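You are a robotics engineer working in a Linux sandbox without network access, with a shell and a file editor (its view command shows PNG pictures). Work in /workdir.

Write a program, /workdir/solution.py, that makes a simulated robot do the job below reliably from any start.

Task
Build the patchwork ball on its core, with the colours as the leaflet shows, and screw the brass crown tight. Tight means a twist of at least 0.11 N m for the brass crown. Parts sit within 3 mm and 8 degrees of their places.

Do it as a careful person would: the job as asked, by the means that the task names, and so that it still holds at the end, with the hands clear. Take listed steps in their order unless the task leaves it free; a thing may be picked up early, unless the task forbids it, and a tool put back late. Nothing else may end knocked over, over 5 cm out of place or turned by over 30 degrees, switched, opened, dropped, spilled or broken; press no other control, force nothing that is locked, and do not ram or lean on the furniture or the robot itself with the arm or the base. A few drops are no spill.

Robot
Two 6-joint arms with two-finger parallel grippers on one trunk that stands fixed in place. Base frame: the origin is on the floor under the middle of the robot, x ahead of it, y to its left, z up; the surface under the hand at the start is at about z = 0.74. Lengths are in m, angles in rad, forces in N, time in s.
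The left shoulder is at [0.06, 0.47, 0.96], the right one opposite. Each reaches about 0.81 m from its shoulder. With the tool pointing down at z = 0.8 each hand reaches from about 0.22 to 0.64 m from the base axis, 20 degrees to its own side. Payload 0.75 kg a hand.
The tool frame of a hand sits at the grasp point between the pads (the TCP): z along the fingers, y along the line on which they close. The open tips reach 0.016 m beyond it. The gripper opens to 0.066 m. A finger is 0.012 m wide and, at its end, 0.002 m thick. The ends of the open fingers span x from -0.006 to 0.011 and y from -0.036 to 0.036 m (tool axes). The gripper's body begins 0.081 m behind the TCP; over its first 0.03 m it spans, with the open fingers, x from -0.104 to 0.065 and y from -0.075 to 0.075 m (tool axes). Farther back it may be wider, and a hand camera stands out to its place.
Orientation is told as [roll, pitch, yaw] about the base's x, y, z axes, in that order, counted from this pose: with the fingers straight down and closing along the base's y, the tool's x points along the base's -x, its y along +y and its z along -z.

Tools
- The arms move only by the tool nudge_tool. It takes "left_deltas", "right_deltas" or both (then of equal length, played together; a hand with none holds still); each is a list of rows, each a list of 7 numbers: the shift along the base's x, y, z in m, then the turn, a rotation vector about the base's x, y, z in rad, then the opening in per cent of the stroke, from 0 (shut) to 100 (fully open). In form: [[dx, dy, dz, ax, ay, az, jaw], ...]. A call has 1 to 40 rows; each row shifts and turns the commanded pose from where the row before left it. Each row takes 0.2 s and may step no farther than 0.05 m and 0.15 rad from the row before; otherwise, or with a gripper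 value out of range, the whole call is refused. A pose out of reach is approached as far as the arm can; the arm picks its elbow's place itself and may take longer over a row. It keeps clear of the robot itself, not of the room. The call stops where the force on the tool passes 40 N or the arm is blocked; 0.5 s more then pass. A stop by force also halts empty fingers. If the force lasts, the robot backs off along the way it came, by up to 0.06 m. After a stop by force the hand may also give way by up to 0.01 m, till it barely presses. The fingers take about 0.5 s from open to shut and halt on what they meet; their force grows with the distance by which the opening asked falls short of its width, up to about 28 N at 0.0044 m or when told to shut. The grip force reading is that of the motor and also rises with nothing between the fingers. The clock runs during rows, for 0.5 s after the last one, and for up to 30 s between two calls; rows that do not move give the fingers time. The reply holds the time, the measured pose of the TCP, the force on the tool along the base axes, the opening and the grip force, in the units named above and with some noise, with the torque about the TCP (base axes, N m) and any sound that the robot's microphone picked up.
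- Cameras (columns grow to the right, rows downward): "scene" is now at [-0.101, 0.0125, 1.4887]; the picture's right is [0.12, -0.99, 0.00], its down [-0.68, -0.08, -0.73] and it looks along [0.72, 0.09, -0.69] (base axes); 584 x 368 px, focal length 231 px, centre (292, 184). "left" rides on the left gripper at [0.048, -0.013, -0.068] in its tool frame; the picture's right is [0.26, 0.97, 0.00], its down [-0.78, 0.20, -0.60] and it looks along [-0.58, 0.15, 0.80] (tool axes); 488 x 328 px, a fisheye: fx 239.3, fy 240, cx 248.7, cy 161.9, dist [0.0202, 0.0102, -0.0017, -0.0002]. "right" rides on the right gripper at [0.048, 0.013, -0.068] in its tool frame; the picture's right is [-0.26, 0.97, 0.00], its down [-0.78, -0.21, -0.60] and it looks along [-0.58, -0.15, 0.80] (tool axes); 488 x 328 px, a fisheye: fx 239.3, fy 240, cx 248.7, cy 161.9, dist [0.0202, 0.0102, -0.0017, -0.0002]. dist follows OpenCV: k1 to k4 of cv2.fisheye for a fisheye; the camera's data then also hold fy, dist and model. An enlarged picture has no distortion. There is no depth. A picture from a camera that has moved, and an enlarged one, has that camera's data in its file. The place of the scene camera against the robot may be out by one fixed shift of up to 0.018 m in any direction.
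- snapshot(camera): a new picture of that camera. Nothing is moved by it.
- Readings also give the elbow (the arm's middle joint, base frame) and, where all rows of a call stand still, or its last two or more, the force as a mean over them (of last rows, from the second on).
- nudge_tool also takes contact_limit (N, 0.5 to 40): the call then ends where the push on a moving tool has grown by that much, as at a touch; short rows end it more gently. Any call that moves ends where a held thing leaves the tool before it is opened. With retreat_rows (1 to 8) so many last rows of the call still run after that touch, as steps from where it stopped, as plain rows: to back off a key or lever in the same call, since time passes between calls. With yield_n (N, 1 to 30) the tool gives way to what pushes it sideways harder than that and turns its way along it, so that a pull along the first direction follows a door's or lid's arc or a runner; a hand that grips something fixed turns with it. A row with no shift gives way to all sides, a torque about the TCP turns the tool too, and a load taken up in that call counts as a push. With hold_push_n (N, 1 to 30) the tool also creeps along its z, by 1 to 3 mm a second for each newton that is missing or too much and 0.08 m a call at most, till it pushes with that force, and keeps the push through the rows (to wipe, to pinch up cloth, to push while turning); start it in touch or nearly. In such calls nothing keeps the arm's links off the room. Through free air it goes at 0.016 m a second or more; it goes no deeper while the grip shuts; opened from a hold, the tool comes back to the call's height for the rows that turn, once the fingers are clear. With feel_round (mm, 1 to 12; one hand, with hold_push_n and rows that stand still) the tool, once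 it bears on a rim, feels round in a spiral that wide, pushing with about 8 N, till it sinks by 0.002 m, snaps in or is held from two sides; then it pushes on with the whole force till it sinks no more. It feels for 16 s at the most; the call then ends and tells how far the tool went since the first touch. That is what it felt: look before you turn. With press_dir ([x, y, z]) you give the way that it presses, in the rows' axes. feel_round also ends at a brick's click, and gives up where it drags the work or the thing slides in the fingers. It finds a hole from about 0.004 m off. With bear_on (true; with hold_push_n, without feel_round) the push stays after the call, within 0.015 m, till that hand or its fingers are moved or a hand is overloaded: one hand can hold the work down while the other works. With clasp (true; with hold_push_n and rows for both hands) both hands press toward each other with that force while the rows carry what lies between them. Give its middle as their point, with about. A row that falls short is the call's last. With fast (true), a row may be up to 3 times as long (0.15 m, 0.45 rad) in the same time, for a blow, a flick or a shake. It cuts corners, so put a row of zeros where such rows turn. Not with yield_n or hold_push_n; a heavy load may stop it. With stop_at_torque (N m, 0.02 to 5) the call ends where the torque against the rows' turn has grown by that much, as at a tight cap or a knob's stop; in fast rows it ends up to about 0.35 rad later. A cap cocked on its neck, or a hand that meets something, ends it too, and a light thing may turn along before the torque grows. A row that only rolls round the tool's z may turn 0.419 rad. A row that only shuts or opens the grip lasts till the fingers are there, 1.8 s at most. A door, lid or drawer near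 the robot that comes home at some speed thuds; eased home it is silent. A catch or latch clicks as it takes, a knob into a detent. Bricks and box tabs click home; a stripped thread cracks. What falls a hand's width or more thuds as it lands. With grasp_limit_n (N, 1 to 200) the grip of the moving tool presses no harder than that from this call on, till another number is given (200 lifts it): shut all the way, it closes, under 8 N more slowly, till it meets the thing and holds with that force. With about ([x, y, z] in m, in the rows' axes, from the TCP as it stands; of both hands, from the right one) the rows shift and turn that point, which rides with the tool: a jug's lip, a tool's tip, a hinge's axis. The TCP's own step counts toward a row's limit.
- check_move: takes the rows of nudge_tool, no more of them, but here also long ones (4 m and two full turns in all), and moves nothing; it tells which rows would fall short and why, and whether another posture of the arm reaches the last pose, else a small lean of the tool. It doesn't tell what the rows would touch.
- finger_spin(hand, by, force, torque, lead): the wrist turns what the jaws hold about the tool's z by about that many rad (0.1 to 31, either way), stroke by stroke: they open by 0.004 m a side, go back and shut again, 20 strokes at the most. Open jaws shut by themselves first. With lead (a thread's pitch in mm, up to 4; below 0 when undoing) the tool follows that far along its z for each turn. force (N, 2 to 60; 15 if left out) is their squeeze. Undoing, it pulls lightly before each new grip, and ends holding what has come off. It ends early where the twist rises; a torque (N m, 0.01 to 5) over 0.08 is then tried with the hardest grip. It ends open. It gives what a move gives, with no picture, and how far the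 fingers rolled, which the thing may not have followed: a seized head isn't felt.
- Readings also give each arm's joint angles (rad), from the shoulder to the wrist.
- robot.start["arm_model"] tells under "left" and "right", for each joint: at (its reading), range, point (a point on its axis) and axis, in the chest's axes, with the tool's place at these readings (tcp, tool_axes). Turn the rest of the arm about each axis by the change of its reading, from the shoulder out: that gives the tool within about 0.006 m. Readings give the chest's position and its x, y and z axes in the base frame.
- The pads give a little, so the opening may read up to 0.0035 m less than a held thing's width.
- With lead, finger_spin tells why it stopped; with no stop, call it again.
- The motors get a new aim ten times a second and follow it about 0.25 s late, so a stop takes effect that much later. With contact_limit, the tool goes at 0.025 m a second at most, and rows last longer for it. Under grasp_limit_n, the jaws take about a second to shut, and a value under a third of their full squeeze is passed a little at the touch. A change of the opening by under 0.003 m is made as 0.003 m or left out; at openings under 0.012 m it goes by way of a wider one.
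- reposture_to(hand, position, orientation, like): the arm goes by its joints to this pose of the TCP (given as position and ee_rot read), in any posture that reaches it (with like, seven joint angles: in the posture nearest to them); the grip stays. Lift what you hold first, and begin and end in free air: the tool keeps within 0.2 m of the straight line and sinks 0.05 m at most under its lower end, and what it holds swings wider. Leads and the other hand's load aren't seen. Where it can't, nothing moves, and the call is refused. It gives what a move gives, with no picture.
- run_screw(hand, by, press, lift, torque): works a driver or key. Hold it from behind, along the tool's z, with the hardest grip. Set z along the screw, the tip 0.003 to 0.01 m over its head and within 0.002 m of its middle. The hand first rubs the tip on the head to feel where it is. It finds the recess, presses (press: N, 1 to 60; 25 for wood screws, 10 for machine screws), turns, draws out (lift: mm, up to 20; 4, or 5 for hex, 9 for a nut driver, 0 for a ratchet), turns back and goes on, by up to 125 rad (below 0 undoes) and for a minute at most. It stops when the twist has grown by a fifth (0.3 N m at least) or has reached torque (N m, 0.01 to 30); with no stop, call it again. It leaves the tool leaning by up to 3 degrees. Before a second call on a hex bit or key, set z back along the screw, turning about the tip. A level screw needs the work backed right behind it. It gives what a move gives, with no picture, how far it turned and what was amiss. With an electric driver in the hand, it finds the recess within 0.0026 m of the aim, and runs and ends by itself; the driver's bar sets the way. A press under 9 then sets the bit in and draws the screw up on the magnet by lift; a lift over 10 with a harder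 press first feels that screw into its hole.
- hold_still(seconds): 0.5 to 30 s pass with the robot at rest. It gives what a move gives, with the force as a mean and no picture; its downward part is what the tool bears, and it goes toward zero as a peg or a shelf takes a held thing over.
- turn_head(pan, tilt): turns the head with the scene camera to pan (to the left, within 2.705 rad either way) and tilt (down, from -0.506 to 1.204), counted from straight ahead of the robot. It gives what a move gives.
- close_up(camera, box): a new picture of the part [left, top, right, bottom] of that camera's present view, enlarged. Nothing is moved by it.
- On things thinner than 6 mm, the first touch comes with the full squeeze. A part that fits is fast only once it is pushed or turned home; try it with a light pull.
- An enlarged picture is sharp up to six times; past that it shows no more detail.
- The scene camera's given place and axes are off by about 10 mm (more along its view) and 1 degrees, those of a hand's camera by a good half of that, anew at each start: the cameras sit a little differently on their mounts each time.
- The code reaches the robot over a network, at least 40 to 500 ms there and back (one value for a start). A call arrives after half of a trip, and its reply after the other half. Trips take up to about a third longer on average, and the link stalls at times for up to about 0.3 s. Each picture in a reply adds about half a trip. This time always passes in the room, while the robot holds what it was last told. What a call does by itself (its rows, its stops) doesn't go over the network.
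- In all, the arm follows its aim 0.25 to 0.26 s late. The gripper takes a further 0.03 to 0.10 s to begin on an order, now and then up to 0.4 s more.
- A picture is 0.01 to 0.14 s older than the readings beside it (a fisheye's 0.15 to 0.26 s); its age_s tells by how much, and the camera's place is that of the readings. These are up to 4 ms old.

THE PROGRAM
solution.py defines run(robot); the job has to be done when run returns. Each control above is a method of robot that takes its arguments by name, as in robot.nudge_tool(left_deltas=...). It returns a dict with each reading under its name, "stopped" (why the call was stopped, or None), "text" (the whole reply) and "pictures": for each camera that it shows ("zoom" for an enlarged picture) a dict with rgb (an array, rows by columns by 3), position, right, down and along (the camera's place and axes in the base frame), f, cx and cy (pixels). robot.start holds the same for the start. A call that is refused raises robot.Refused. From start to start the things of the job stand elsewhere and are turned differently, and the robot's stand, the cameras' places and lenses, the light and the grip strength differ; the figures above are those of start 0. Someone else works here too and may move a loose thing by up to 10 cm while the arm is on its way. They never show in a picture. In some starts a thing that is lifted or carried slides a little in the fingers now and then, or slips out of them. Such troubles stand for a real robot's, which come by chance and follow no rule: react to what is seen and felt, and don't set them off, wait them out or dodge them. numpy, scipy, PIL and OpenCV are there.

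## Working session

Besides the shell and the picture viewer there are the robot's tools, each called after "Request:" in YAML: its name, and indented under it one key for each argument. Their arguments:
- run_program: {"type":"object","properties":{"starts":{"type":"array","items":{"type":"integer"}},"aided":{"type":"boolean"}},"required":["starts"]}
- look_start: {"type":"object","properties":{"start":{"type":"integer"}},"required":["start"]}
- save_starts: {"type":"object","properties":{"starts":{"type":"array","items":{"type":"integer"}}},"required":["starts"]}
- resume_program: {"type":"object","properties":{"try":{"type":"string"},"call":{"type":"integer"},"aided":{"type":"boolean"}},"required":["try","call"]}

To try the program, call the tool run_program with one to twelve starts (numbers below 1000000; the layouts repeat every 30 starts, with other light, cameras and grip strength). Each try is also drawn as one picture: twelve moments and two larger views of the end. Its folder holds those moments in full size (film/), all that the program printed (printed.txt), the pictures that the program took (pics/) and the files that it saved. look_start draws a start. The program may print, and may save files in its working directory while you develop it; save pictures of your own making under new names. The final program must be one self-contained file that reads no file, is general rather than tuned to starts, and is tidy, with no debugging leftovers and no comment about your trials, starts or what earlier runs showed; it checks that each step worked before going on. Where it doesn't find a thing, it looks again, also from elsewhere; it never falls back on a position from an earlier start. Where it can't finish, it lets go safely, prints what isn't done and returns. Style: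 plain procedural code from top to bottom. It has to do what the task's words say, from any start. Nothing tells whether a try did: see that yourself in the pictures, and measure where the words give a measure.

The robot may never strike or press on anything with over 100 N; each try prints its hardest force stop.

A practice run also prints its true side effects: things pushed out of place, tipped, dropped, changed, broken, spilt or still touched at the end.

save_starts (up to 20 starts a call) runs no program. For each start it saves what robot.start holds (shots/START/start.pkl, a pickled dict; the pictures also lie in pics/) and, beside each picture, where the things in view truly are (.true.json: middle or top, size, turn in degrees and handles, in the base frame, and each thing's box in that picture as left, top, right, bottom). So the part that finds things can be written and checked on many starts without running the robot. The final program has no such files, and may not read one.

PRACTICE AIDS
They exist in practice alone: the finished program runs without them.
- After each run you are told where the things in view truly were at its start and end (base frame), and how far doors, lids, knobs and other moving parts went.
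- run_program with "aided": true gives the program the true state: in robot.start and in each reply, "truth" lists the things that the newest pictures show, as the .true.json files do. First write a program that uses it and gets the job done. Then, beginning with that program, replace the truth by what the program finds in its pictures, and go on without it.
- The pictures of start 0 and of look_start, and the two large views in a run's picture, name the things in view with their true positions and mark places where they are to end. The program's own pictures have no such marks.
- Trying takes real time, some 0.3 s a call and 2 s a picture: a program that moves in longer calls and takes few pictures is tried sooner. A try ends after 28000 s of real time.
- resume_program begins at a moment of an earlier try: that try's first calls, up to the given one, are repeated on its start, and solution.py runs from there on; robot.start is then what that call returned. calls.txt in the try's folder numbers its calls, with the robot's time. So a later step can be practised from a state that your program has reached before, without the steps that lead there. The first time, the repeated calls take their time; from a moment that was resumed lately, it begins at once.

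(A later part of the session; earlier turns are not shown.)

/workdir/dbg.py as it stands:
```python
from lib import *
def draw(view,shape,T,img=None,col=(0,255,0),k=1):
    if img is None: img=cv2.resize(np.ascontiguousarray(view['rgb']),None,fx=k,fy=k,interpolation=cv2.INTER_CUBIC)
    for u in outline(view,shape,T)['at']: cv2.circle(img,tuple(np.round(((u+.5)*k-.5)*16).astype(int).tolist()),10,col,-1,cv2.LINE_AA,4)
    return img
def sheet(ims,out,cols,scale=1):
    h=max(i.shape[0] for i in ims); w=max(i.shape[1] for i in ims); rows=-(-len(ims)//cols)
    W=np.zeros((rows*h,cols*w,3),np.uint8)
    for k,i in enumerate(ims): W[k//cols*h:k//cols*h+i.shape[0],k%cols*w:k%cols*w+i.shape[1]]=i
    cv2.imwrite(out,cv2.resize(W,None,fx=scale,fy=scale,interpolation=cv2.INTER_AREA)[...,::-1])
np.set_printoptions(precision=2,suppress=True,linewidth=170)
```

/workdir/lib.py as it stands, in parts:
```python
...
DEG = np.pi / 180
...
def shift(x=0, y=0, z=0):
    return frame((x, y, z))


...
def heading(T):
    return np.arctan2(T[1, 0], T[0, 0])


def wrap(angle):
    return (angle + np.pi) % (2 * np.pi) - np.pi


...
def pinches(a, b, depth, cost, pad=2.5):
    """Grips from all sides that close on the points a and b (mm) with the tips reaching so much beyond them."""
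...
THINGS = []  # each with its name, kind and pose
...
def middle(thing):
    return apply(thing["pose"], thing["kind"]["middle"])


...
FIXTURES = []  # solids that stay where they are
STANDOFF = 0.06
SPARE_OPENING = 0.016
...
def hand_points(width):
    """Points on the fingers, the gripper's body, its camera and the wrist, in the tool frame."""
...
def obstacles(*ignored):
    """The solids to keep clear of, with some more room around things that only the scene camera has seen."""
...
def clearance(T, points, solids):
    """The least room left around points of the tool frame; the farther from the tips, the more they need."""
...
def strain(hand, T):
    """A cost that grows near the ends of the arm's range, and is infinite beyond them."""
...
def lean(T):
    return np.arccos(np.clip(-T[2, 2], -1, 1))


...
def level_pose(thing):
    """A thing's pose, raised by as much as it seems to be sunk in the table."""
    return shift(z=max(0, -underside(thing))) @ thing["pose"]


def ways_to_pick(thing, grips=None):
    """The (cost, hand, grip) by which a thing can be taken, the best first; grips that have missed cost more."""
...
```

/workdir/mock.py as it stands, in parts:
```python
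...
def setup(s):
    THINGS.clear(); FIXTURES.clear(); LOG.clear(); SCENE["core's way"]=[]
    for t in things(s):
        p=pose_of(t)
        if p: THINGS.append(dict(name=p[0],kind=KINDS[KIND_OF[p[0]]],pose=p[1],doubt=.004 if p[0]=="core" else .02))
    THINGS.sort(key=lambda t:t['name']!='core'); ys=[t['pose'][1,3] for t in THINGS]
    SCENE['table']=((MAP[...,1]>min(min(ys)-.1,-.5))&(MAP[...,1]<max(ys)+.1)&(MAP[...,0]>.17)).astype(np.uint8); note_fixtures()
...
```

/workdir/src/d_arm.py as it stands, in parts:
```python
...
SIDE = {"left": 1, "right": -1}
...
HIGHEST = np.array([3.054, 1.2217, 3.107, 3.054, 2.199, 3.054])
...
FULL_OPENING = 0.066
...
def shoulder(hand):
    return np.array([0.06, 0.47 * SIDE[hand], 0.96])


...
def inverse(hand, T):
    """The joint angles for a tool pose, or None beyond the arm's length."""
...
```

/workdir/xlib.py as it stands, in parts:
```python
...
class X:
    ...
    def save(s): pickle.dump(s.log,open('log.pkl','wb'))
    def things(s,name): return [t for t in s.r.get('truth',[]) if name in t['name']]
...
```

```bash
cd /workdir && cat src/k_*.py; cat exp/hooks.py
```

```text
# ---------------------------------------------------------------- the job

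STROKE = 2.6  # how far the wrist turns to either side while it screws
TIGHT = 0.16  # the twist to reach, with a margin for the readings' noise


# A seat's pose is told in the core's frame, and its hole (the mouth) and the points to press at in the part's own.
# entry: how high over the seat the mouth meets the dowel's tip; bite: how much lower it surely is on the dowel;
# drops: the heights at which the part may be let go; lean: how far the hand may lean

def segment_seats(slots, lower):
    if lower:
        seat = {"pose": shift(z=0.078) @ about_x(np.pi), "hole": (0.01965, 0, 0.042), "entry": 0.0912,
                "drops": np.arange(68, 3, -4) * MM, "press at": [(0.044, 0, 0)]}
    else:
        seat = {"pose": shift(z=0.0875), "hole": (0.01965, 0, 0), "entry": 0.0397,
                "drops": np.arange(36, 3, -2) * MM, "press at": [(0.021, 0, 0.042)]}
    return [dict(seat, pose=about_z(slot * 60 * DEG) @ seat["pose"], bite=0.007, lean=55 * DEG) for slot in slots]


def ring_seats():
    return [{"pose": shift(z=0.0785) @ about_z(angle * DEG), "hole": (0, 0, 0), "entry": 0.0487, "bite": 0.007,
             "drops": [0.039], "lean": 7 * DEG, "press at": circle(46, 9, 12) * MM} for angle in range(30, 360, 60)]


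def crown_seats():
    return [{"pose": shift(z=0.13) @ about_z(angle * DEG), "hole": (0, 0, 0), "entry": 0.011, "bite": 0.005,
             "drops": [0.006], "lean": 4 * DEG} for angle in range(0, 360, 45)]


def make_way(robot, things, flat_side_up):
    """Bring one of the things to a handy spot, or else look at them closely, or else move what stands by them."""
    things = sorted(things, key=lambda thing: min(norm(middle(thing) - shoulder(hand)) for hand in SIDE))
    if move_aside(robot, things, flat_side_up):
        return
    unsure = [thing for thing in things if thing["doubt"] > 0.01]
    near = [other for other in THINGS[1:] if other["pose"] is not None and not fixed(other)
            and any(0 < norm(middle(other) - middle(thing)) < 0.15 for thing in things)]
    if unsure:
        visit(robot, unsure[0])
    elif not move_aside(robot, near):
        SCENE["refuted"].append(middle(things[0]))
        lose(things[0])


def bring_to_seat(robot, name, seats, flat_side_up=False):
    """Fetch a part and thread it on; gives the part, the hand, the seat and the height left above that."""
    for _ in range(20):
        if core()["doubt"] > 0.01:
            if visit(robot, core()):
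                bring_core_near(robot)
            continue
        things = [thing for thing in THINGS if thing["name"] == name]
        find_all(robot, things, max(1, len(things) - 1) if flat_side_up else 1)
        things = [thing for thing in things if thing["pose"] is not None]
        if flat_side_up:
            things = sorted(things, key=lambda thing: thing["pose"][2, 2])[:len(seats)]
        plan = plan_fitting(things, seats)
        if plan is None:
            make_way(robot, things, flat_side_up)
        elif pick_up(robot, *plan):
            thing, hand, _ = plan
            threaded = thread_on(robot, hand, seats)
            if threaded:
                return thing, hand, *threaded
            if holding(hand):
                set_down(robot, hand, stances_for(name, flat_side_up))
    raise RuntimeError(f"the {name} part couldn't be brought to its place")


def add_to_ball(thing, pose):
    THINGS[:] = [other for other in THINGS if other is not thing]
    kind, place = core()["kind"], inv(core()["pose"]) @ pose
    core()["kind"] = dict(kind, shape=kind["shape"] + moved(thing["kind"]["shape"], place),
                          bulk=kind["bulk"] + moved(thing["kind"]["bulk"], place),
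                          grips=HIGH_CORE_GRIPS if place[2, 3] < 0.08 else [])


def make_it_sit(robot, hand, thing, seat, drop):
    """Look at a part that has been let go, and press it down or straighten it; tell whether it is on its seat."""
    lookout, spins, pushes = tool(hand), [0, 120, -120], 0
    for _ in range(10):
        pose = inspect_seat(robot, hand, thing["kind"], seat, drop)
        if pose is None:
            if not spins:
                return False
            go_facing(robot, hand, apply(core()["pose"] @ seat["pose"], thing["kind"]["middle"]), spins.pop(0), 0, 0.1)
            lookout = tool(hand)
            continue
        miss = seat_miss(pose, seat)
        if miss[2] > 0.009:
            press_down(robot, seat, pose)
            travel(robot, hand, lookout)
        elif abs(miss[5]) > 3.2 * DEG and pushes < 3 and (pusher := straighten(robot, seat, miss[5])):
            hand, lookout, drop, pushes = pusher, tool(pusher), 0, pushes + 1
        else:
            add_to_ball(thing, displaced(core()["pose"] @ seat["pose"], miss * [0, 0, 0, 0, 0, 1], seat["hole"]))
            return True
    raise RuntimeError(f"the {thing['name']} part hangs above its seat")


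def fit_part(robot, name, seats, flat_side_up=False):
    """Put one part on one of the seats; gives that seat."""
    for _ in range(4):
        thing, hand, seat, drop = bring_to_seat(robot, name, seats, flat_side_up)
        widths = opening(hand) + np.array([2.5, 1.75, 1]) * RELEASE_OPENING
        width = next((width for width in widths if clearance(tool(hand), hand_points(width), obstacles()) > 0), widths[-1])
        let_go(robot, hand, width, shift(z=max(0.045, 0.065 - drop)) @ tool(hand))
        if make_it_sit(robot, hand, thing, seat, drop):
            return seat
    raise RuntimeError(f"the {name} part wouldn't stay on")


def roll_wrist(robot, hand, angle, **options):
    """Turn the last joint alone to that angle; tell whether it got there."""
    return follow(robot, hand, [np.r_[joints(hand)[:5], angle]], rest=2, **options)


def regrip_crown(robot, hand, seat):
    """Open, turn the wrist back and centre it on the crown; gives the crown's height over its seat, or None."""
    let_go(robot, hand, FULL_OPENING, shift(z=0.012) @ tool(hand))
    roll_wrist(robot, hand, -STROKE)
    kind, guess = KINDS["crown"], shift(z=0.003) @ core()["pose"] @ seat["pose"]
    view, mask = view_of(robot, hand, kind, guess, 0.012)
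    score, pose = best_fit(view, kind, [guess @ about_z(angle * DEG) for angle in (0, 10, 20)], 0.012, STANDING, mask)
    if score < 0.3:
        return None
    core()["pose"] = site_pose([*pose[:2, 3], heading(core()["pose"])])
    goal = frame(guess[:3, 3] * UP + [*pose[:2, 3], 0.03]) @ about_z(heading(tool(hand) @ DOWN)) @ DOWN
    glide(robot, hand, goal, 0.006)
    settle(robot, hand, goal, 1.6 * MM)
    return seat_miss(pose, seat)[2]


def tighten(robot, hand):
    """Turn on in small steps, bearing down so that the core stays put; tell whether the twist grew enough."""
    def twist(sink):
        glide(robot, hand, shift(z=-sink) @ tool(hand) @ about_z(0.07))
        return READINGS[hand + "_torque"][2]

    friction = np.mean([twist(0) for _ in range(4)])
    set_jaws(robot, hand, 0)
    twists = [0, 0]
    while len(twists) < 20 and np.mean(twists[-3:]) < TIGHT:
        twists.append(twist(0.0006) - friction)
    return np.mean(twists[-3:]) >= TIGHT


def run_crown_down(robot, hand, seat):
    """Turn the crown stroke by stroke and tighten it; tell whether it stayed on the screw."""
    for _ in range(16):
        free = roll_wrist(robot, hand, STROKE, stop_at_torque=0.1)
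        height = regrip_crown(robot, hand, seat)
        if height is None:
            return False
        if free or height > 0.003:
            set_jaws(robot, hand, 0)
        elif tighten(robot, hand):
            return True
    raise RuntimeError("the crown wouldn't come tight")


def screw_crown(robot):
    for _ in range(3):
        crown, hand, seat, _ = bring_to_seat(robot, "crown", crown_seats())
        tight = run_crown_down(robot, hand, seat)
        let_go(robot, hand, FULL_OPENING, shift(z=0.05) @ tool(hand))
        if tight:
            add_to_ball(crown, core()["pose"] @ seat["pose"])
            return
    raise RuntimeError("the crown wouldn't stay on the screw")


def note_fixtures():
    """The peg board, the ring's rest, the robot's own plate, and the leaflet behind the farthest thing."""
    known = [thing for thing in THINGS if thing["pose"] is not None]
    pegs = [apply(thing["pose"], (0.01965, 0, 0))[:2] for thing in known if thing["pose"][2, 2] < -0.9]
    if pegs:
        centre, sides, angle = cv2.minAreaRect(np.float32(pegs))
        x, y = np.array(sides) / 2 / MM + 41
        FIXTURES.extend(moved([block((-x, x), (-y, y), (0, 13))], shift(*centre, TABLE) @ about_z(angle * DEG)))
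    for peg in pegs:
        FIXTURES.extend(moved([block((-5, 5), (-5, 5), (0, 35))], shift(*peg, TABLE)))
    for thing in known:
        if thing["name"] == "ring":
            FIXTURES.extend(moved([solid(lathe([(59, 0), (59, 22)], 16))], shift(*middle(thing)[:2], TABLE)))
    farthest = max(middle(thing)[0] + thing["kind"]["radius"] for thing in known)
    FIXTURES.extend(moved([block((0, 50), (-700, 700), (0, 260))], shift(farthest + 0.012, 0, TABLE)))
    FIXTURES.extend(moved([block((-200, 165), (-700, 700), (0, 95))], shift(z=TABLE)))


def prepare(robot):
    """Find everything, learn the arms' errors on the core, and slide it to where both hands reach it."""
    for name in ["core", "ring", "crown"] + 4 * ["red", "blue", "cream"]:
        THINGS.append({"name": name, "kind": KINDS[KIND_OF[name]], "pose": None})
    SCENE["picture"] = robot.start["pictures"]["scene"]
    for hand in SIDE:
        learn_mount(robot, hand)
    find_all(robot, [core()], 1)
    hands = sorted(SIDE, key=lambda hand: norm(middle(core()) - shoulder(hand)))
    if not any(study_core(robot, hands, [(0, 0), (70, 15), (130, -15), (-60, -15), (-120, 15)]) for _ in range(3)):
        raise RuntimeError("the core can't be made out")
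    measured(core(), core()["pose"])
    find_all(robot, [thing for thing in THINGS if thing["name"] == "ring"], 1)
    holders = sorted((thing for thing in THINGS[1:] if thing["pose"] is not None and fixed(thing)),
                     key=lambda thing: middle(thing)[1])
    for thing in holders[:1] + holders[1:][-1:]:
        visit(robot, thing)
    note_fixtures()
    for _ in range(3):
        bring_core_near(robot)
        if study_core(robot, ("right", "left"), [(0, 0), (110, -10), (-110, 10)]):
            return


def build_layer(robot, colours, lower):
    for slot, name in enumerate(colours):
        seats = segment_seats((slot, slot + 3), lower)
        while seats:
            taken = fit_part(robot, name, seats, lower)
            seats = [seat for seat in seats if seat is not taken]


def withdraw(robot):
    """Put down what is still held, and take both hands away."""
    for hand in SIDE:
        if holding(hand):
            set_down(robot, hand, stances_for(ARM[hand]["load"]["name"], False))
    for hand in SIDE:
        park(robot, hand)


def run(robot):
    READINGS.update(robot.start)
    try:
        prepare(robot)
        build_layer(robot, ("red", "blue", "cream"), True)
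        fit_part(robot, "ring", ring_seats())
        build_layer(robot, ("blue", "cream", "red"), False)
        screw_crown(robot)
        print("The ball is built and its crown is tight.")
    except (RuntimeError, robot.Refused) as trouble:
        print(f"Stopped: {trouble}. Not yet fitted: {', '.join(thing['name'] for thing in THINGS[1:])}.")
    withdraw(robot)


# ======== development hooks
import pickle,os,time,traceback
np.set_printoptions(precision=1,suppress=True,linewidth=200)
G=globals(); H={'calls':0,'views':0,'truth':[],'depth':0,'last':None,'stage':0}
class Proxy:
    def __init__(s,r): s.r=r; s.start=r.start; s.Refused=r.Refused
    def __getattr__(s,n):
        def call(**k):
            rep=getattr(s.r,n)(**k); H['calls']+=1
            if 'truth' in rep: watch(rep['truth'])
            odd=[(a,b) for a,b in rep.items() if b and (a=='stopped' or 'sound' in a or 'heard' in a or 'reach' in a or 'short' in a)]
            if odd: P('!!',n,str(odd)[:260])
            return rep
        return call
LOGF=open('log.txt','w')
def P(*a): print('%4d %4.0f'%(H['calls'],READINGS.get('time',0)),' '*H['depth'],*a,flush=True,file=LOGF)
def watch(tr):
    old=H['truth']; H['truth']=tr
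    if len(old)==len(tr):
        for a,b in zip(old,tr):
            d=norm(np.subtract(a['centre'],b['centre']))
            near=min(norm(tool(h)[:3,3]-b['centre']) for h in SIDE)
            if a['name']==b['name'] and d>.0035 and near>.075 and max(a['centre'][2],b['centre'][2])<(.82 if 'core' in a['name'] else .78): P('~~ moved',a['name'],a['centre'],b['centre'],b['yaw'],b['tilt'],'hand %.2f'%near)
def nearest_truth(p,word=''):
    c=[t for t in H['truth'] if word in t['name'] and 'rest' not in t['name']]
    return min(c,key=lambda t:norm(np.array(t['centre'])-p)) if c else None
def wrapf(name,before=None,after=None,nest=False):
    f=G[name]
    def g(*a,**k):
        if before: before(*a,**k)
        H['depth']+=nest
        try: r=f(*a,**k)
        finally: H['depth']-=nest
        if after: after(r,*a,**k)
        return r
    G[name]=g
def keepview(tag,view,shape,T,guess,score):
    os.makedirs('log',exist_ok=True); i=H['views']; H['views']+=1
    slim=lambda sh:[{k:(v.astype(np.float32) if isinstance(v,np.ndarray) else v) for k,v in p.items()} for p in sh]
    nm=lambda sh:next((n for n in('SEGMENT','RING','CROWN','CORE') if sh is G[n]),None) or (('BALL',list(H.get('ball',[]))) if len(sh)>10 else slim(sh))
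    v={a:b for a,b in view.items() if a in('rgb','f','eye','centre')}; v['screens']=[(nm(s),p) for s,p in view['screens']]
    pickle.dump((tag,v,dict(shape=nm(shape),T=T,guess=guess,score=score)),open('log/%d.pkl'%i,'wb')); return i
def after_best(r,view,kind,poses,*a,**k):
    if H.get('quiet'): return
    if traceback.extract_stack()[-3].name=='any_way_up': return
    d=difference(r[1],poses[0] if len(poses)<10 else poses[len(poses)//2],kind['middle'])
    tag=traceback.extract_stack()[-3].name
    if tag=='look_in_hand': R=tool(H['hand'])[:3,:3]; d=np.r_[d[:3]@R,d[3:]@R]
    P('#%d'%keepview(tag,view,kind['shape'],r[1],poses[0],r[0]),tag,'n%d'%len(poses),'%.2f'%r[0],d[:3]*1e3,d[3:]/DEG)
wrapf('best_fit',after=after_best)
wrapf('close_view',before=lambda r,h,*a:H.update(hand=h),after=lambda v,*a:H.update(view=v))
wrapf('any_way_up',after=lambda r,*a:H.get('quiet') or P('any way',['%.2f'%f[0] for f in r]))
def before_find(view,ground): H['quiet']=1; H['miss']=missing(); pickle.dump(({a:b for a,b in view.items() if a in('rgb','f','eye','centre')},H['truth']),open('survey%d.pkl'%H['calls'],'wb'))
def after_find(r,*a):
    H['quiet']=0; P('found',[(t['name'],(middle(t)[:2]*1e3).astype(int).tolist()) if t['pose'] is not None else (t['name'],'MISSING') for t in H['miss']] if len(H['miss'])<5 else 'missing %s'%[t['name'] for t in missing()])
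wrapf('find_missing',before_find,after_find)
wrapf('learn_mount',after=lambda r,*a:P('mount %.2f'%r))
wrapf('study_core',after=lambda r,robot,*a:P('calib',r,ARM['left']['offset']/DEG,ARM['right']['offset']/DEG,SITES[-1]*[1e3,1e3,1/DEG],(nearest_truth(np.zeros(3),'core') or {}).get('centre')))
def gripinfo(thing,h,g):
    T=thing['pose']@g['pose']; return '%s %s at %s lean %.0f cost %.1f q %s'%(thing['name'],h,middle(thing)*1e3,lean(T)/DEG,g['cost'],inverse(h,T))
wrapf('take_hold',lambda r,h,t,g:P('TAKE',gripinfo(t,h,g)),lambda ok,r,h,t,g:P('grip',ok,'w %.1f/%.1f'%(H.get('w',0)*1e3,g['width']*1e3)),True)
wrapf('set_jaws',lambda r,h,w:H.update(w0=opening(h)),lambda _,r,h,w:w<H['w0'] and H.update(w=opening(h)))
wrapf('settle',lambda r,h,goal,*a:H.update(c0=H['calls'],m0=difference(goal,tool(h))),lambda ok,r,h,goal,*a:P('settle',H['m0'][:3]*1e3,H['calls']-H['c0'],difference(goal,tool(h))[:3]*1e3,'%.1f'%(norm(difference(goal,tool(h))[3:])/DEG)))
wrapf('set_down',lambda *a:P('SET DOWN'),None,True)
wrapf('pull_core',lambda r,h,g,end:P('PULL to',end*1e3),lambda *a:P('pulled',None if core()['pose'] is None else core()['pose'][:2,3]*1e3),True)
wrapf('thread_on',lambda *a:P('THREAD'),lambda r,*a:P('threaded',r and (round(heading(r[0]['pose'])/DEG),round(r[1]*1e3))),True)
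def note(h,goal,pivot):
    m=difference(tool(h),goal,pivot)[:3]*1e3; H['trace'].append('%.1f,%.1f|%.0f(%.0f)'%(*m,READINGS[h+'_wrist_force'][2]))
def before_down(r,h,goal,pivot,*a): H['trace']=[]; H['goal']=goal,pivot; note(h,goal,pivot)
wrapf('stir',after=lambda ok,r,h,*a:note(h,*H['goal']))
wrapf('stir_down',before_down,lambda *a:P('stirred',*H['trace']))
wrapf('straighten',lambda r,seat,a:P('STRAIGHTEN %.1f'%(a/DEG)),lambda h,*a:P('straightened',h),True)
wrapf('refind_core',lambda r:P('REFIND CORE'),lambda *a:P('refound',core()['pose'][:2,3]*1e3,(nearest_truth(np.zeros(3),'core') or {}).get('centre')),True)
wrapf('make_way',lambda *a:P('MAKE WAY'),None,True)
wrapf('press_down',lambda r,seat,pose:P('PRESS'),None,True)
def true_seat(p):
    c=nearest_truth(p,'core'); t=nearest_truth(p,H['part'])
    if not c: return ''
    d=(np.array(t['centre'])-c['centre'])*1e3
    return '| TRUE %s r %.0f az %.0f z %.0f yaw %.0f tilt %s'%(t['name'][:5],np.hypot(*d[:2]),(np.arctan2(d[1],d[0])/DEG-c['yaw']+30)%60-30,d[2]+70,(t['yaw']-c['yaw']+30)%60-30,t['tilt'])
def after_inspect(T,robot,h,kind,seat,*a):
    s=core()['pose']@seat['pose']; i=keepview('inspect',H['view'],kind['shape'],s if T is None else T,s,0)
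    P('#%d INSPECT'%i,None if T is None else seat_miss(T,seat)*[1e3,1e3,1e3,1/DEG,1/DEG,1/DEG],true_seat(apply(s,kind['middle'])+[0,0,.015]))
wrapf('inspect_seat',after=after_inspect)
wrapf('add_to_ball',lambda t,T:H.setdefault('ball',[]).append((KIND_OF[t['name']].upper(),inv(core()['pose'])@T)))
def crown_truth():
    c=nearest_truth(np.zeros(3),'core'); t=nearest_truth(np.zeros(3),'crown')
    return (((np.array(t['centre'])-c['centre'])*1e3+[0,0,54]).round().tolist(),t['yaw'],t['tilt'],'core',c['centre'][:2],c['yaw']) if c and t else ''
wrapf('roll_wrist',after=lambda ok,r,h,a,**k:a>0 and P('stroke',ok,'q5 %.2f'%joints(h)[5],'Tz',READINGS[h+'_torque'][2],READINGS[h+'_wrist_force'],crown_truth()))
wrapf('regrip_crown',after=lambda z,*a:P('regrip',z and round(z*1e3,1),core()['pose'][:2,3]*1e3))
wrapf('glide',after=lambda ok,r,h,*a,**k:'tz' in H and H['tz'].append(READINGS[h+'_torque'][2]))
wrapf('tighten',lambda *a:H.update(tz=[]),lambda ok,*a:P('tighten',ok,H.pop('tz'),crown_truth()))
def final():
    c=nearest_truth(np.zeros(3),'core')
    if not c: return
    out=[]
    for t in H['truth']:
        if 'ball segment' in t['name']:
            d=(np.array(t['centre'])-c['centre'])*1e3; az=np.arctan2(d[1],d[0])/DEG-c['yaw']
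            out.append((round((d[2]+70)/50),round(az/60)%6,t['name'][0]+('%+.0f'%((t['yaw']-c['yaw']+30)%60-30) if np.hypot(*d[:2])<40 else '(off)')+('' if min(abs(d[2]+70-56.5),abs(d[2]+70-107.5))<2 else 'z%.0f'%(d[2]+70))))
    P('FINAL',*[o[2] for o in sorted(out)],crown_truth(),'cpu %.0f'%time.process_time())
def checkpoint():
    strip=lambda t:{k:v for k,v in t.items() if k!='kind'}
    pickle.dump((ARM,SIGHTINGS,SITES,[strip(t) for t in THINGS],FIXTURES,{k:v for k,v in SCENE.items()},H.get('ball',[]),H['stage'],H['calls'],H.get('taken',[])),open('state%d.pkl'%H['stage'],'wb')); P('CHECKPOINT',H['stage'])
def restore(path):
    a,SIGHTINGS[:],SITES[:],th,FIXTURES[:],sc,ball,H['skip'],H['calls'],H['taken']=pickle.load(open(path,'rb'))
    for h in SIDE: ARM[h].update(a[h])
    SCENE.update(sc); THINGS[:]=[dict(t,kind=KINDS[KIND_OF[t['name']]]) for t in th]
    for h in SIDE:
        if 'load' in ARM[h]: ARM[h]['load']=next(t for t in THINGS if 'grip' in t)
    for n,T in ball:
        add_to_ball({'name':{'SEGMENT':'red'}.get(n,n.lower()),'kind':KINDS[n.lower()]},core()['pose']@T)
def staged(name):
    f=G[name]
    def g(*a,**k):
        H['stage']+=1; taken=H.setdefault('taken',[])
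        if H['stage']<=H.get('skip',0):
            return next(s for s in a[2] if np.allclose(s['pose'],taken[H['stage']-1])) if name=='fit_part' else None
        if H['stage']>G.get('STOP',99): raise SystemExit
        H['part']=a[1] if len(a)>1 else ''; P('=====',name,a[1] if len(a)>1 else ''); r=f(*a,**k); taken.append(r['pose'] if isinstance(r,dict) else None); checkpoint(); return r
    G[name]=g
wrapf('withdraw',lambda *a:P('WITHDRAW',repr(__import__('sys').exc_info()[1])))
staged('prepare'); staged('fit_part')
real_run=run
def run(robot):
    READINGS.update(robot.start)
    if G.get('RESUME'): restore(RESUME)
    try: G.get('experiment',real_run)(Proxy(robot))
    except SystemExit: pass
    except Exception: P('CRASH',*[l.strip().split('\n')[0][-40:] for l in traceback.format_tb(__import__('sys').exc_info()[2])[-3:]],traceback.format_exc().splitlines()[-1])
    final(); P('END')
```

```bash
cd /workdir && cat far.py && OMP_NUM_THREADS=1 python3 far.py 2>&1 | head -40; cat truth.py; diff <(sed -n '/^def segment_grips/,/^SEGMENT_MIDDLE/p' src_v1/f_kinds.py) <(sed -n '/^def segment_grips/,/^SEGMENT_MIDDLE/p' src/f_kinds.py)
```

```text
from mock import *
for s in range(30):
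    setup(s); out=[]
    for t in THINGS:
        d=min(norm(middle(t)[:2]-shoulder(h)[:2]) for h in SIDE)
        if d>.67 and t['name']!='core':
            w=list(__import__('itertools').islice(ways_to_pick(t),1))
            out.append('%s %.0f'%(t['name'],d*1e3)+(' NONE' if not w else ' c%.1f/l%.0f'%(w[0][2]['cost'],lean(t['pose']@w[0][2]['pose'])/DEG)))
    if out: print(s,*out,sep=' | ')
0 | blue 700 c2.2/l35 | crown 721 c0.0/l45
2 | ring 678 c0.0/l25 | crown 697 c0.0/l40
3 | blue 741 NONE | ring 731 c0.0/l45 | crown 722 c0.0/l45
5 | blue 682 c0.3/l30 | crown 733 NONE
7 | ring 693 c0.0/l30
8 | blue 735 NONE | cream 733 NONE | crown 710 c0.0/l45
9 | ring 709 c0.0/l40
10 | blue 725 NONE | crown 713 c0.0/l45
11 | crown 696 c0.0/l40
12 | cream 709 c0.4/l35
13 | ring 700 c0.0/l35
14 | cream 687 c1.8/l40
15 | ring 678 c0.0/l25
16 | crown 683 c0.0/l35
17 | blue 727 c2.1/l40 | cream 687 c0.4/l35
18 | cream 696 c1.9/l40 | crown 721 c0.0/l45
19 | blue 730 c0.3/l55 | ring 693 c0.0/l30
21 | ring 675 c0.0/l25 | crown 672 c0.0/l35
22 | blue 670 c1.5/l30 | crown 699 c0.0/l40
23 | cream 729 NONE | cream 718 c1.9/l45 | crown 684 NONE
24 | cream 715 NONE | blue 720 NONE
25 | blue 720 c0.1/l45 | blue 689 c0.1/l30 | red 683 NONE
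27 | blue 687 c0.4/l35 | cream 732 NONE | red 678 c0.3/l35
28 | blue 685 c0.1/l30 | blue 699 NONE
29 | blue 719 NONE | ring 684 c0.0/l25 | crown 686 c0.0/l35
import json,numpy as np
def things(s):
    names={}
    for c in ['scene','left','right']:
        for th in json.load(open(f'/workdir/shots/{s}/pics/000_{c}.true.json'))['things']:
            names[(th['name'],tuple(th['centre']))]=th
    return list(names.values())
5,6c5,6
<         grips += pinches((x, -y, z), (x, y, z), 4.5, 1.5 + z / 30)
<         grips += pinches((11.5, 0, z), (x + 7, 0, z), 4.5, 2 + z / 30)
---
>         grips += pinches((11.5, 0, z), (x + 6.6, 0, z), 4.5, 1.2 + z / 30)
>         grips += pinches((x, -y, z), (x, y, z), 4.5, 1.8 + z / 30)
10c10
<             grips += pinches((11.5, -5.8 * side, z), (x, y * side, z), 4.5, 2 + z / 30)
---
>             grips += pinches((11.5, -5.8 * side, z), (x + 4.7, 14.3 * side, z), 4.5, 1.5 + z / 30)
```

```bash
cd /workdir && cat > far2.py <<'EOF'
from mock import *
import itertools
def diag(t,grips):
    pose=level_pose(t); solids=obstacles(t); out=[]
    for g in grips:
        T=pose@g['pose']
        if lean(T)>75*DEG: continue
        for h in SIDE:
            if strain(h,T)<np.inf:
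                pts=hand_points(min(FULL_OPENING,g['width']+SPARE_OPENING))
                out.append((clearance(T,pts,[]),clearance(T,pts,solids),lean(T)/DEG,g['cost'],inverse(h,T)[2],max(strain(h,shift(z=.04)@T),strain(h,T@shift(z=-STANDOFF))),h))
    out.sort(key=lambda o:-o[0])
    return out
if __name__=='__main__':
  for s in (3,5,8,10,23,24,25,27,28,29):
    setup(s)
    for t in THINGS[1:]:
        d=min(norm(middle(t)[:2]-shoulder(h)[:2]) for h in SIDE)
        if d>.67 and not list(itertools.islice(ways_to_pick(t),1)):
            o=diag(t,t['kind']['grips'])
            print(s,t['name'],'%.0f'%(d*1e3),middle(t),'n',len(o),*['| tab %.1f obs %.1f lean %.0f c%.1f el %.2f %s'%(a*1e3,b*1e3,c,e,f,g) for a,b,c,e,f,g,h in o[:2]])
EOF
OMP_NUM_THREADS=1 python3 far2.py
```

```text
3 blue 741 [ 0.67 -0.05  0.76] n 1 | tab 8.4 obs -14.0 lean 50 c0.5 el 0.76 inf
5 crown 733 [0.64 0.02 0.75] n 8 | tab 10.2 obs -11.6 lean 50 c0.0 el 0.79 inf | tab 10.2 obs -13.3 lean 50 c0.0 el 0.79 inf
8 blue 735 [0.66 0.05 0.76] n 7 | tab 8.4 obs -9.5 lean 50 c0.5 el 0.83 inf | tab 4.4 obs -8.9 lean 50 c0.4 el 0.82 inf
8 cream 733 [ 0.71 -0.13  0.76] n 9 | tab 8.4 obs -11.5 lean 50 c0.5 el 0.84 inf | tab 8.4 obs -3.7 lean 45 c0.5 el 0.71 0.35038214283174207
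10 blue 725 [ 0.71 -0.15  0.76] n 13 | tab 8.4 obs -18.8 lean 55 c0.5 el 0.85 0.010994931012962561 | tab 8.4 obs -11.5 lean 50 c2.3 el 0.77 0.548582116565785
23 cream 729 [ 0.69 -0.11  0.76] n 28 | tab 8.4 obs -11.9 lean 55 c1.7 el 0.85 0.15628753614330845 | tab 8.4 obs -11.5 lean 50 c2.0 el 0.89 inf
23 crown 684 [0.71 0.25 0.75] n 160 | tab 13.3 obs -13.6 lean 40 c0.0 el 0.90 0 | tab 13.3 obs -14.7 lean 40 c0.0 el 1.02 0.1316705826201521
24 cream 715 [ 0.7  -0.14  0.76] n 62 | tab 8.5 obs -10.2 lean 35 c2.0 el 0.67 0.40187004125071646 | tab 8.4 obs -9.0 lean 55 c1.7 el 0.95 0.05267638415322462
24 blue 720 [ 0.78 -0.41  0.76] n 74 | tab 8.4 obs -20.5 lean 55 c2.3 el 0.99 0.04554803779597272 | tab 8.4 obs -8.9 lean 40 c2.3 el 0.72 0.04674874013224806
25 red 683 [ 0.68 -0.19  0.76] n 159 | tab 8.7 obs -28.4 lean 30 c1.7 el 0.79 0 | tab 8.7 obs -29.6 lean 30 c2.0 el 0.71 0
27 cream 732 [0.65 0.04 0.76] n 43 | tab 8.4 obs -8.5 lean 55 c2.0 el 0.86 0.14469752933243332 | tab 8.4 obs -19.1 lean 55 c0.5 el 0.91 0.45447049366083725
28 blue 699 [ 0.69 -0.16  0.76] n 83 | tab 8.7 obs -8.1 lean 30 c1.7 el 0.61 0.30954656378169576 | tab 8.5 obs -9.7 lean 35 c1.7 el 0.80 0.16523271092975966
29 blue 719 [ 0.64 -0.04  0.76] n 27 | tab 8.4 obs -13.3 lean 55 c2.0 el 0.87 0 | tab 8.4 obs -10.3 lean 40 c0.5 el 0.78 0.4839322154884945
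```

```bash
cd /workdir && cat > far3.py <<'EOF'
from mock import *
def margins(h,T):
    q=inverse(h,T)
    if q is None: return None
    return HIGHEST[1]-q[1],q[4],q[3],q[5]
def seg_grips(zs):
    grips=[]
    for z in zs:
        r=np.sqrt(56.73**2-(z+6.1)**2); half=30*DEG-np.arcsin(1.3/r)
        P=lambda a:np.array([r*np.cos(a)-1.25,r*np.sin(a),z])
        grips+=[dict(g,tag='ia%d'%z) for g in pinches((11.5,0,z),P(0),4.5,0)]
        grips+=[dict(g,tag='cc%d'%z) for g in pinches(P(half),P(-half),4.5,0)]
        for side in(-1,1):
            c,n=P(-side*half),np.array([-.5,side*.866,0])
            grips+=[dict(g,tag='sc%d'%z) for g in pinches(c-(.67+c@n)*n,c,4.5,0)]
            grips+=[dict(g,tag='id%d'%z) for g in pinches((11.5,-5.8*side,z),P(side*15*DEG),4.5,0)]
    return grips
G=seg_grips((8,16,22,28,34))
for s,name in ((3,'blue'),(5,'crown'),(8,'blue'),(8,'cream'),(10,'blue'),(27,'cream'),(23,'cream'),(19,'blue')):
    setup(s)
    t=max((t for t in THINGS if t['name']==name),key=lambda t:min(norm(middle(t)[:2]-shoulder(h)[:2]) for h in SIDE))
    h=min(SIDE,key=lambda h:norm(middle(t)-shoulder(h))); best={}
    print(s,name,'yaw rel. bearing %.0f'%(wrap(heading(t['pose'])-np.arctan2(*(middle(t)-shoulder(h))[1::-1]))/DEG),'near',[(o['name'],int(norm(middle(o)-middle(t))*1e3)) for o in THINGS if 0<norm(middle(o)-middle(t))<.16])
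    for g in (G if name!='crown' else t['kind']['grips']):
        T=t['pose']@g['pose']; m=margins(h,T)
        if m and abs(m[3])<3 and m[0]>-.01:
            pts=hand_points(min(FULL_OPENING,g['width']+SPARE_OPENING)); c=clearance(T,pts,[])
            if c>0: best.setdefault(g.get('tag',''),[]).append((min(m[0],m[1]/4),m,lean(T)/DEG,clearance(T,pts,FIXTURES)))
    for k,v in sorted(best.items(),key=lambda kv:-max(o[0] for o in kv[1]))[:4]:
        o=max(v,key=lambda o:o[0]); print('   ',k,'sh %.3f q4 %.2f q3 %.2f q5 %.2f'%o[1],'lean %.0f fix %.1f'%(o[2],o[3]*1e3))
EOF
OMP_NUM_THREADS=1 python3 far3.py; grep -n "blue" -A12 runs/034_start3/printed.txt 2>/dev/null | tail -30 | cut -c1-200; ls runs/034_start3
```

```text
3 blue yaw rel. bearing -29 near [('core', 116), ('red', 145), ('crown', 123)]
    sc34 sh 0.084 q4 0.29 q3 0.06 q5 -0.07 lean 50 fix 26.4
    sc28 sh 0.057 q4 0.29 q3 0.07 q5 -0.08 lean 50 fix 20.4
    sc16 sh 0.034 q4 0.14 q3 0.19 q5 -0.21 lean 55 fix 8.4
    sc22 sh 0.056 q4 0.13 q3 0.18 q5 -0.20 lean 55 fix 14.4
5 crown yaw rel. bearing 38 near [('blue', 107), ('cream', 156), ('blue', 116)]
     sh 0.049 q4 0.19 q3 0.82 q5 -0.91 lean 55 fix -3.0
8 blue yaw rel. bearing 33 near [('core', 154), ('ring', 140), ('crown', 93)]
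    sc34 sh 0.090 q4 0.41 q3 0.13 q5 2.97 lean 45 fix 19.2
    sc22 sh 0.066 q4 0.27 q3 0.19 q5 -0.23 lean 50 fix 14.4
    sc28 sh 0.089 q4 0.27 q3 0.20 q5 -0.24 lean 50 fix 20.4
    sc16 sh 0.046 q4 0.27 q3 0.18 q5 -0.22 lean 50 fix 8.4
8 cream yaw rel. bearing 27 near [('ring', 131)]
    sc34 sh 0.088 q4 0.42 q3 -0.10 q5 0.13 lean 45 fix 8.6
    sc28 sh 0.072 q4 0.40 q3 -0.11 q5 -3.00 lean 45 fix 2.2
    sc22 sh 0.072 q4 0.26 q3 -0.19 q5 0.23 lean 50 fix 6.7
    sc16 sh 0.051 q4 0.26 q3 -0.20 q5 0.24 lean 50 fix 0.7
10 blue yaw rel. bearing -9 near [('cream', 125), ('ring', 113)]
    sc34 sh 0.105 q4 0.43 q3 1.50 q5 -1.76 lean 60 fix -1.2
    cc34 sh 0.098 q4 0.37 q3 -2.59 q5 2.69 lean 70 fix -11.8
    sc28 sh 0.077 q4 0.43 q3 1.48 q5 -1.74 lean 60 fix -6.8
    cc28 sh 0.079 q4 0.30 q3 -0.51 q5 -2.52 lean 50 fix -10.8
27 cream yaw rel. bearing -43 near [('core', 115), ('red', 108), ('cream', 158)]
    id34 sh 0.099 q4 0.38 q3 0.74 q5 2.22 lean 50 fix -6.0
    sc34 sh 0.102 q4 0.36 q3 -0.68 q5 0.84 lean 50 fix 26.4
    sc28 sh 0.086 q4 0.35 q3 -0.70 q5 -2.28 lean 50 fix -7.2
    id28 sh 0.080 q4 0.34 q3 1.52 q5 -1.73 lean 60 fix 8.7
23 cream yaw rel. bearing 71 near [('ring', 121)]
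    id34 sh 0.098 q4 0.37 q3 0.68 q5 -0.85 lean 50 fix 6.4
    ia34 sh 0.086 q4 0.36 q3 -1.47 q5 1.68 lean 60 fix -2.4
    id28 sh 0.093 q4 0.33 q3 0.62 q5 -0.75 lean 50 fix 10.0
    id22 sh 0.084 q4 0.30 q3 0.57 q5 -0.69 lean 50 fix 6.7
19 blue yaw rel. bearing -167 near [('core', 128)]
    cc28 sh 0.085 q4 0.35 q3 0.71 q5 2.26 lean 50 fix 1.0
    cc22 sh 0.081 q4 0.35 q3 0.72 q5 -0.89 lean 50 fix 14.4
    cc16 sh 0.078 q4 0.34 q3 0.76 q5 -0.93 lean 50 fix 8.4
    cc34 sh 0.087 q4 0.31 q3 2.01 q5 -2.16 lean 65 fix 11.1
1:Stopped: the blue part is out of reach. Not yet fitted: crown, red, red, cream, blue, cream.
calls.txt
film
film.png
log
log.txt
pics
printed.txt
solution.py
state1.pkl
state2.pkl
state3.pkl
state4.pkl
state5.pkl
state6.pkl
state7.pkl
state8.pkl
state9.pkl
survey11.pkl
```

```bash
cd /workdir && cat > t1.py <<'EOF'
from mock import *
print(sorted(set(t['name'] for t in things(0))))
for s in range(30):
    setup(s); L=[t for t in things(s) if 'leaf' in t['name'] or 'card' in t['name']]
    far=max(THINGS,key=lambda t:middle(t)[0]+t['kind']['radius'])
    print(s,[(t['centre'],t['size'],t['yaw'],t.get('tilt')) for t in L],'farthest %.3f'%(middle(far)[0]+far['kind']['radius']),far['name'],'y %.2f'%middle(far)[1])
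EOF
OMP_NUM_THREADS=1 python3 t1.py | cut -c1-200
```

```text
['ball core stand', 'blue ball segment', 'brass crown', 'cream ball segment', 'gold braid ring', 'red ball segment', 'segment peg board']
0 [] farthest 0.732 ring y -0.26
1 [] farthest 0.799 core y 0.32
2 [] farthest 0.771 ring y -0.29
3 [] farthest 0.813 ring y -0.24
4 [] farthest 0.693 ring y -0.26
5 [] farthest 0.703 blue y -0.23
6 [] farthest 0.727 core y 0.10
7 [] farthest 0.779 ring y -0.27
8 [] farthest 0.744 cream y -0.13
9 [] farthest 0.722 ring y -0.10
10 [] farthest 0.742 blue y -0.15
11 [] farthest 0.728 core y -0.15
12 [] farthest 0.797 cream y -0.38
13 [] farthest 0.783 ring y -0.25
14 [] farthest 0.726 ring y -0.33
15 [] farthest 0.708 core y 0.14
16 [] farthest 0.734 crown y 0.24
17 [] farthest 0.727 ring y -0.22
18 [] farthest 0.770 cream y -0.30
19 [] farthest 0.725 blue y 0.10
20 [] farthest 0.716 core y 0.14
21 [] farthest 0.737 crown y 0.29
22 [] farthest 0.769 crown y 0.30
23 [] farthest 0.740 crown y 0.25
24 [] farthest 0.812 blue y -0.41
25 [] farthest 0.717 red y -0.19
26 [] farthest 0.712 ring y -0.18
27 [] farthest 0.727 blue y -0.20
28 [] farthest 0.721 blue y -0.16
29 [] farthest 0.722 ring y -0.15
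```

View /workdir/runs/034_start3/film.png

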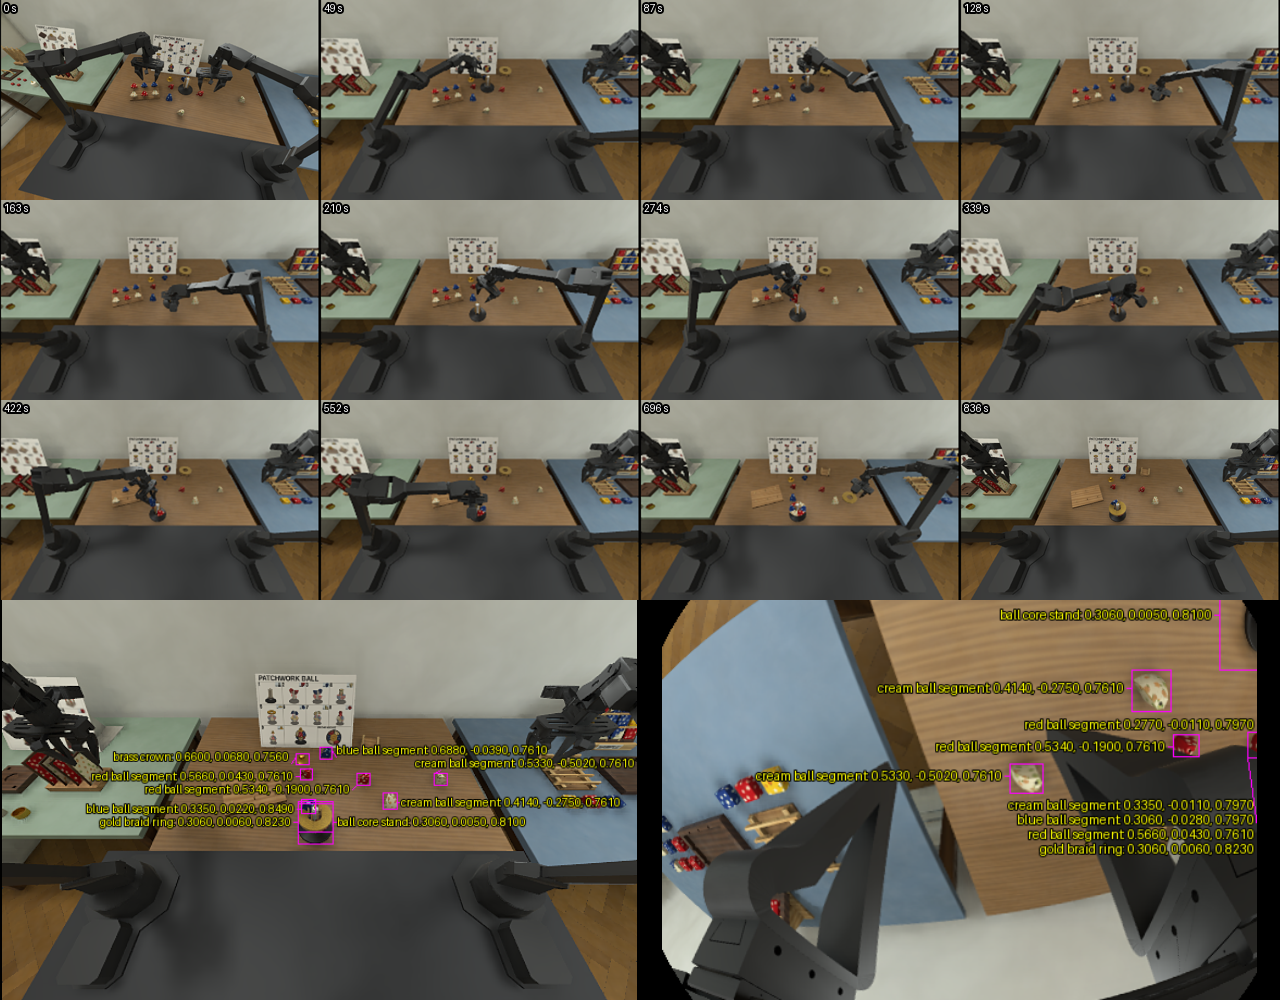

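```bash
cd /workdir && ls runs/034_start3/film | head -20; grep -n "ring" runs/034_start3/log.txt | head; cat show.py; ls runs/034_start3/pics | wc -l
```

```text
00_0s.png
01_49s.png
02_87s.png
03_128s.png
04_163s.png
05_210s.png
06_274s.png
07_339s.png
08_422s.png
09_552s.png
10_696s.png
11_836s.png
143: 250  646  ===== fit_part ring
144: 250  646  TAKE ring right at [ 754.8 -255.   769.8] lean 46 cost 0.0 q [ 0.3  1.1  0.8  0.6  0.5 -0.9]
152: 265  686  TAKE ring right at [ 452.2 -404.6  745.5] lean 0 cost 0.0 q [ 0.1  0.5  2.1 -0.   0.6 -2.1]
from dbg import *; import pickle,sys,glob,lib
def shp(s):
    if isinstance(s,str): return getattr(lib,s)
    if isinstance(s,tuple): return CORE+[p for n,T in s[1] for p in moved(getattr(lib,n),T)]
    return s
def load(run,i):
    t,v,k=pickle.load(open(glob.glob(f'runs/{run}*')[0]+f'/log/{i}.pkl','rb'))
    w=as_view(dict(rgb=v['rgb'],f=v['f'],cx=v['centre'][0]+.5,cy=v['centre'][1]+.5),v['eye'],[(shp(s),p) for s,p in v['screens']]); k['shape']=shp(k['shape']); return t,w,k
if __name__=='__main__':
    ims=[]
    for i in eval(sys.argv[2]):
        t,v,k=load(sys.argv[1],i); im=draw(v,k['shape'],k['T']) if len(sys.argv)<6 else v['rgb'].copy(); cv2.putText(im,f'{i} {t} {k["score"]:.2f}',(4,20),0,.7,(255,255,0),2); ims.append(im)
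    sheet(ims,'pics/a.png',int(sys.argv[3]),float(sys.argv[4]))
178
```

```bash
cd /workdir && sed -n 144,150p runs/034_start3/log.txt | cut -c1-160; grep -n "TAKE blue" -A8 runs/034_start3/log.txt | tail -32 | cut -c1-170; python3 - <<'EOF'
from PIL import Image
import glob
a=Image.open('runs/034_start3/film/11_836s.png'); print(a.size)
w,h=a.size
a.crop((int(w*.38),int(h*.16),int(w*.66),int(h*.48))).resize((900,650),Image.LANCZOS).save('pics/a.png')
EOF
```

```text
 250  646  TAKE ring right at [ 754.8 -255.   769.8] lean 46 cost 0.0 q [ 0.3  1.1  0.8  0.6  0.5 -0.9]
 253  657   #61 look_at n3 0.73 [-2.6 -0.9  0.1] [-0.   0.5 -1.3]
 256  662   settle [-1.2  2.4 -2.6] 1 [-0.1  0.3 -0.4] 0.3
 257  664  grip True w 32.4/33.2
 259  667  #62 look_in_hand n1 0.73 [-0.5  1.3 -2. ] [ 1.4 -1.  -0.9]
 259  667  SET DOWN
 262  682   settle [ 0.1  1.2 -0.8] 0 [ 0.1  1.2 -0.8] 0.2
99- 174  458   #43 look_at n3 0.69 [-2.3  2.1  1.3] [-0.1 -0.5 -0.4]
100- 178  466   settle [-0.2 -0.3 -2.8] 2 [-0.7  0.6  0.6] 0.2
101- 179  468  grip True w 45.4/46.4
102- 180  468  ~~ moved cream ball segment [0.396, 0.308, 0.773] [0.392, 0.308, 0.773] -162.0 178 hand 0.13
103- 181  470  #44 look_in_hand n1 0.71 [ 0.1  1.1 -0.3] [ 1.2 -0.2 -1.2]
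104- 181  470  THREAD
105- 183  476   #45 check_core n1 0.69 [ 0.4 -0.1  1. ] [-0.  -0.1  0. ]
106- 185  479   #46 look_in_hand n1 0.70 [ 0.2 -0.  -0.2] [ 0.   0.1 -0.1]
--
167: 286  738  TAKE blue left at [443.2  37.8 755.4] lean 1 cost 0.4 q [-0.8  1.   0.9 -0.   1.2  1.7]
168- 289  750   #70 look_at n3 0.66 [-0.6 -0.3  2.8] [ 0.5 -0.1 -0.5]
169- 294  761   settle [ 0.2  0.3 -3.6] 3 [ 0.5 -2.7  4.1] 0.5
170- 295  763  grip True w 44.9/44.7
171- 297  765  #71 look_in_hand n1 0.66 [ 0.2 -4.1 -0.8] [ 0.9 -0.  -0.3]
172- 297  765  THREAD
173- 299  774   #72 check_core n1 0.71 [ 0.2 -0.8  0.6] [ 0.1  0.1 -0.2]
174- 301  776   #73 look_in_hand n1 0.64 [ 0.1 -0.1 -0.1] [-0.  -0.2  0.1]
175- 307  797   stirred -0.1,-1.8|18(3) -0.6,0.0|11(2) -3.0,-1.9|9(4) -1.9,-2.6|8(8) 0.3,0.3|4(3) 0.8,0.9|-0(2)
--
182: 311  801  TAKE blue right at [674.8 -62.4 757.2] lean 55 cost 2.5 q [ 0.5  1.2  0.8  1.1  0.4 -1.3]
183- 314  813   #76 look_at n3 0.70 [-1.8 -2.7  0.9] [-0.  -0.1 -0.6]
184- 319  823   settle [ 0.1  0.2 -2.3] 3 [1.7 1.1 5.6] 0.9
185- 322  828  grip False w 66.0/45.2
186: 322  828  TAKE blue right at [673.  -65.1 758.1] lean 50 cost 2.5 q [ 0.5  1.2  0.8  0.8  0.4 -1. ]
187- 324  830   #77 look_at n3 0.30 [14.7 14.3 -0.2] [ 0.2  0.2 -4.1]
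188- 324  830   #78 any_way_up n36 0.61 [14.9 15.9  1. ] [  -0.7   -0.8 -126.3]
189- 324  830   #79 any_way_up n36 0.25 [-16.7 -28.4  -2.9] [  -2.3   -1.5 -169.1]
190- 324  830   #80 any_way_up n36 0.31 [18.7  7.9  0.6] [   0.     0.8 -149.4]
191- 324  830   #81 any_way_up n36 0.36 [16.2 20.1  1.9] [ 1.7  0.7 67.7]
192- 324  830   #82 any_way_up n36 0.31 [14.5 22.1 -1.9] [  0.5  -0.3 121.2]
193- 324  830  grip False w 61.0/45.2
194- 324  830  WITHDRAW None
(640, 400)
```

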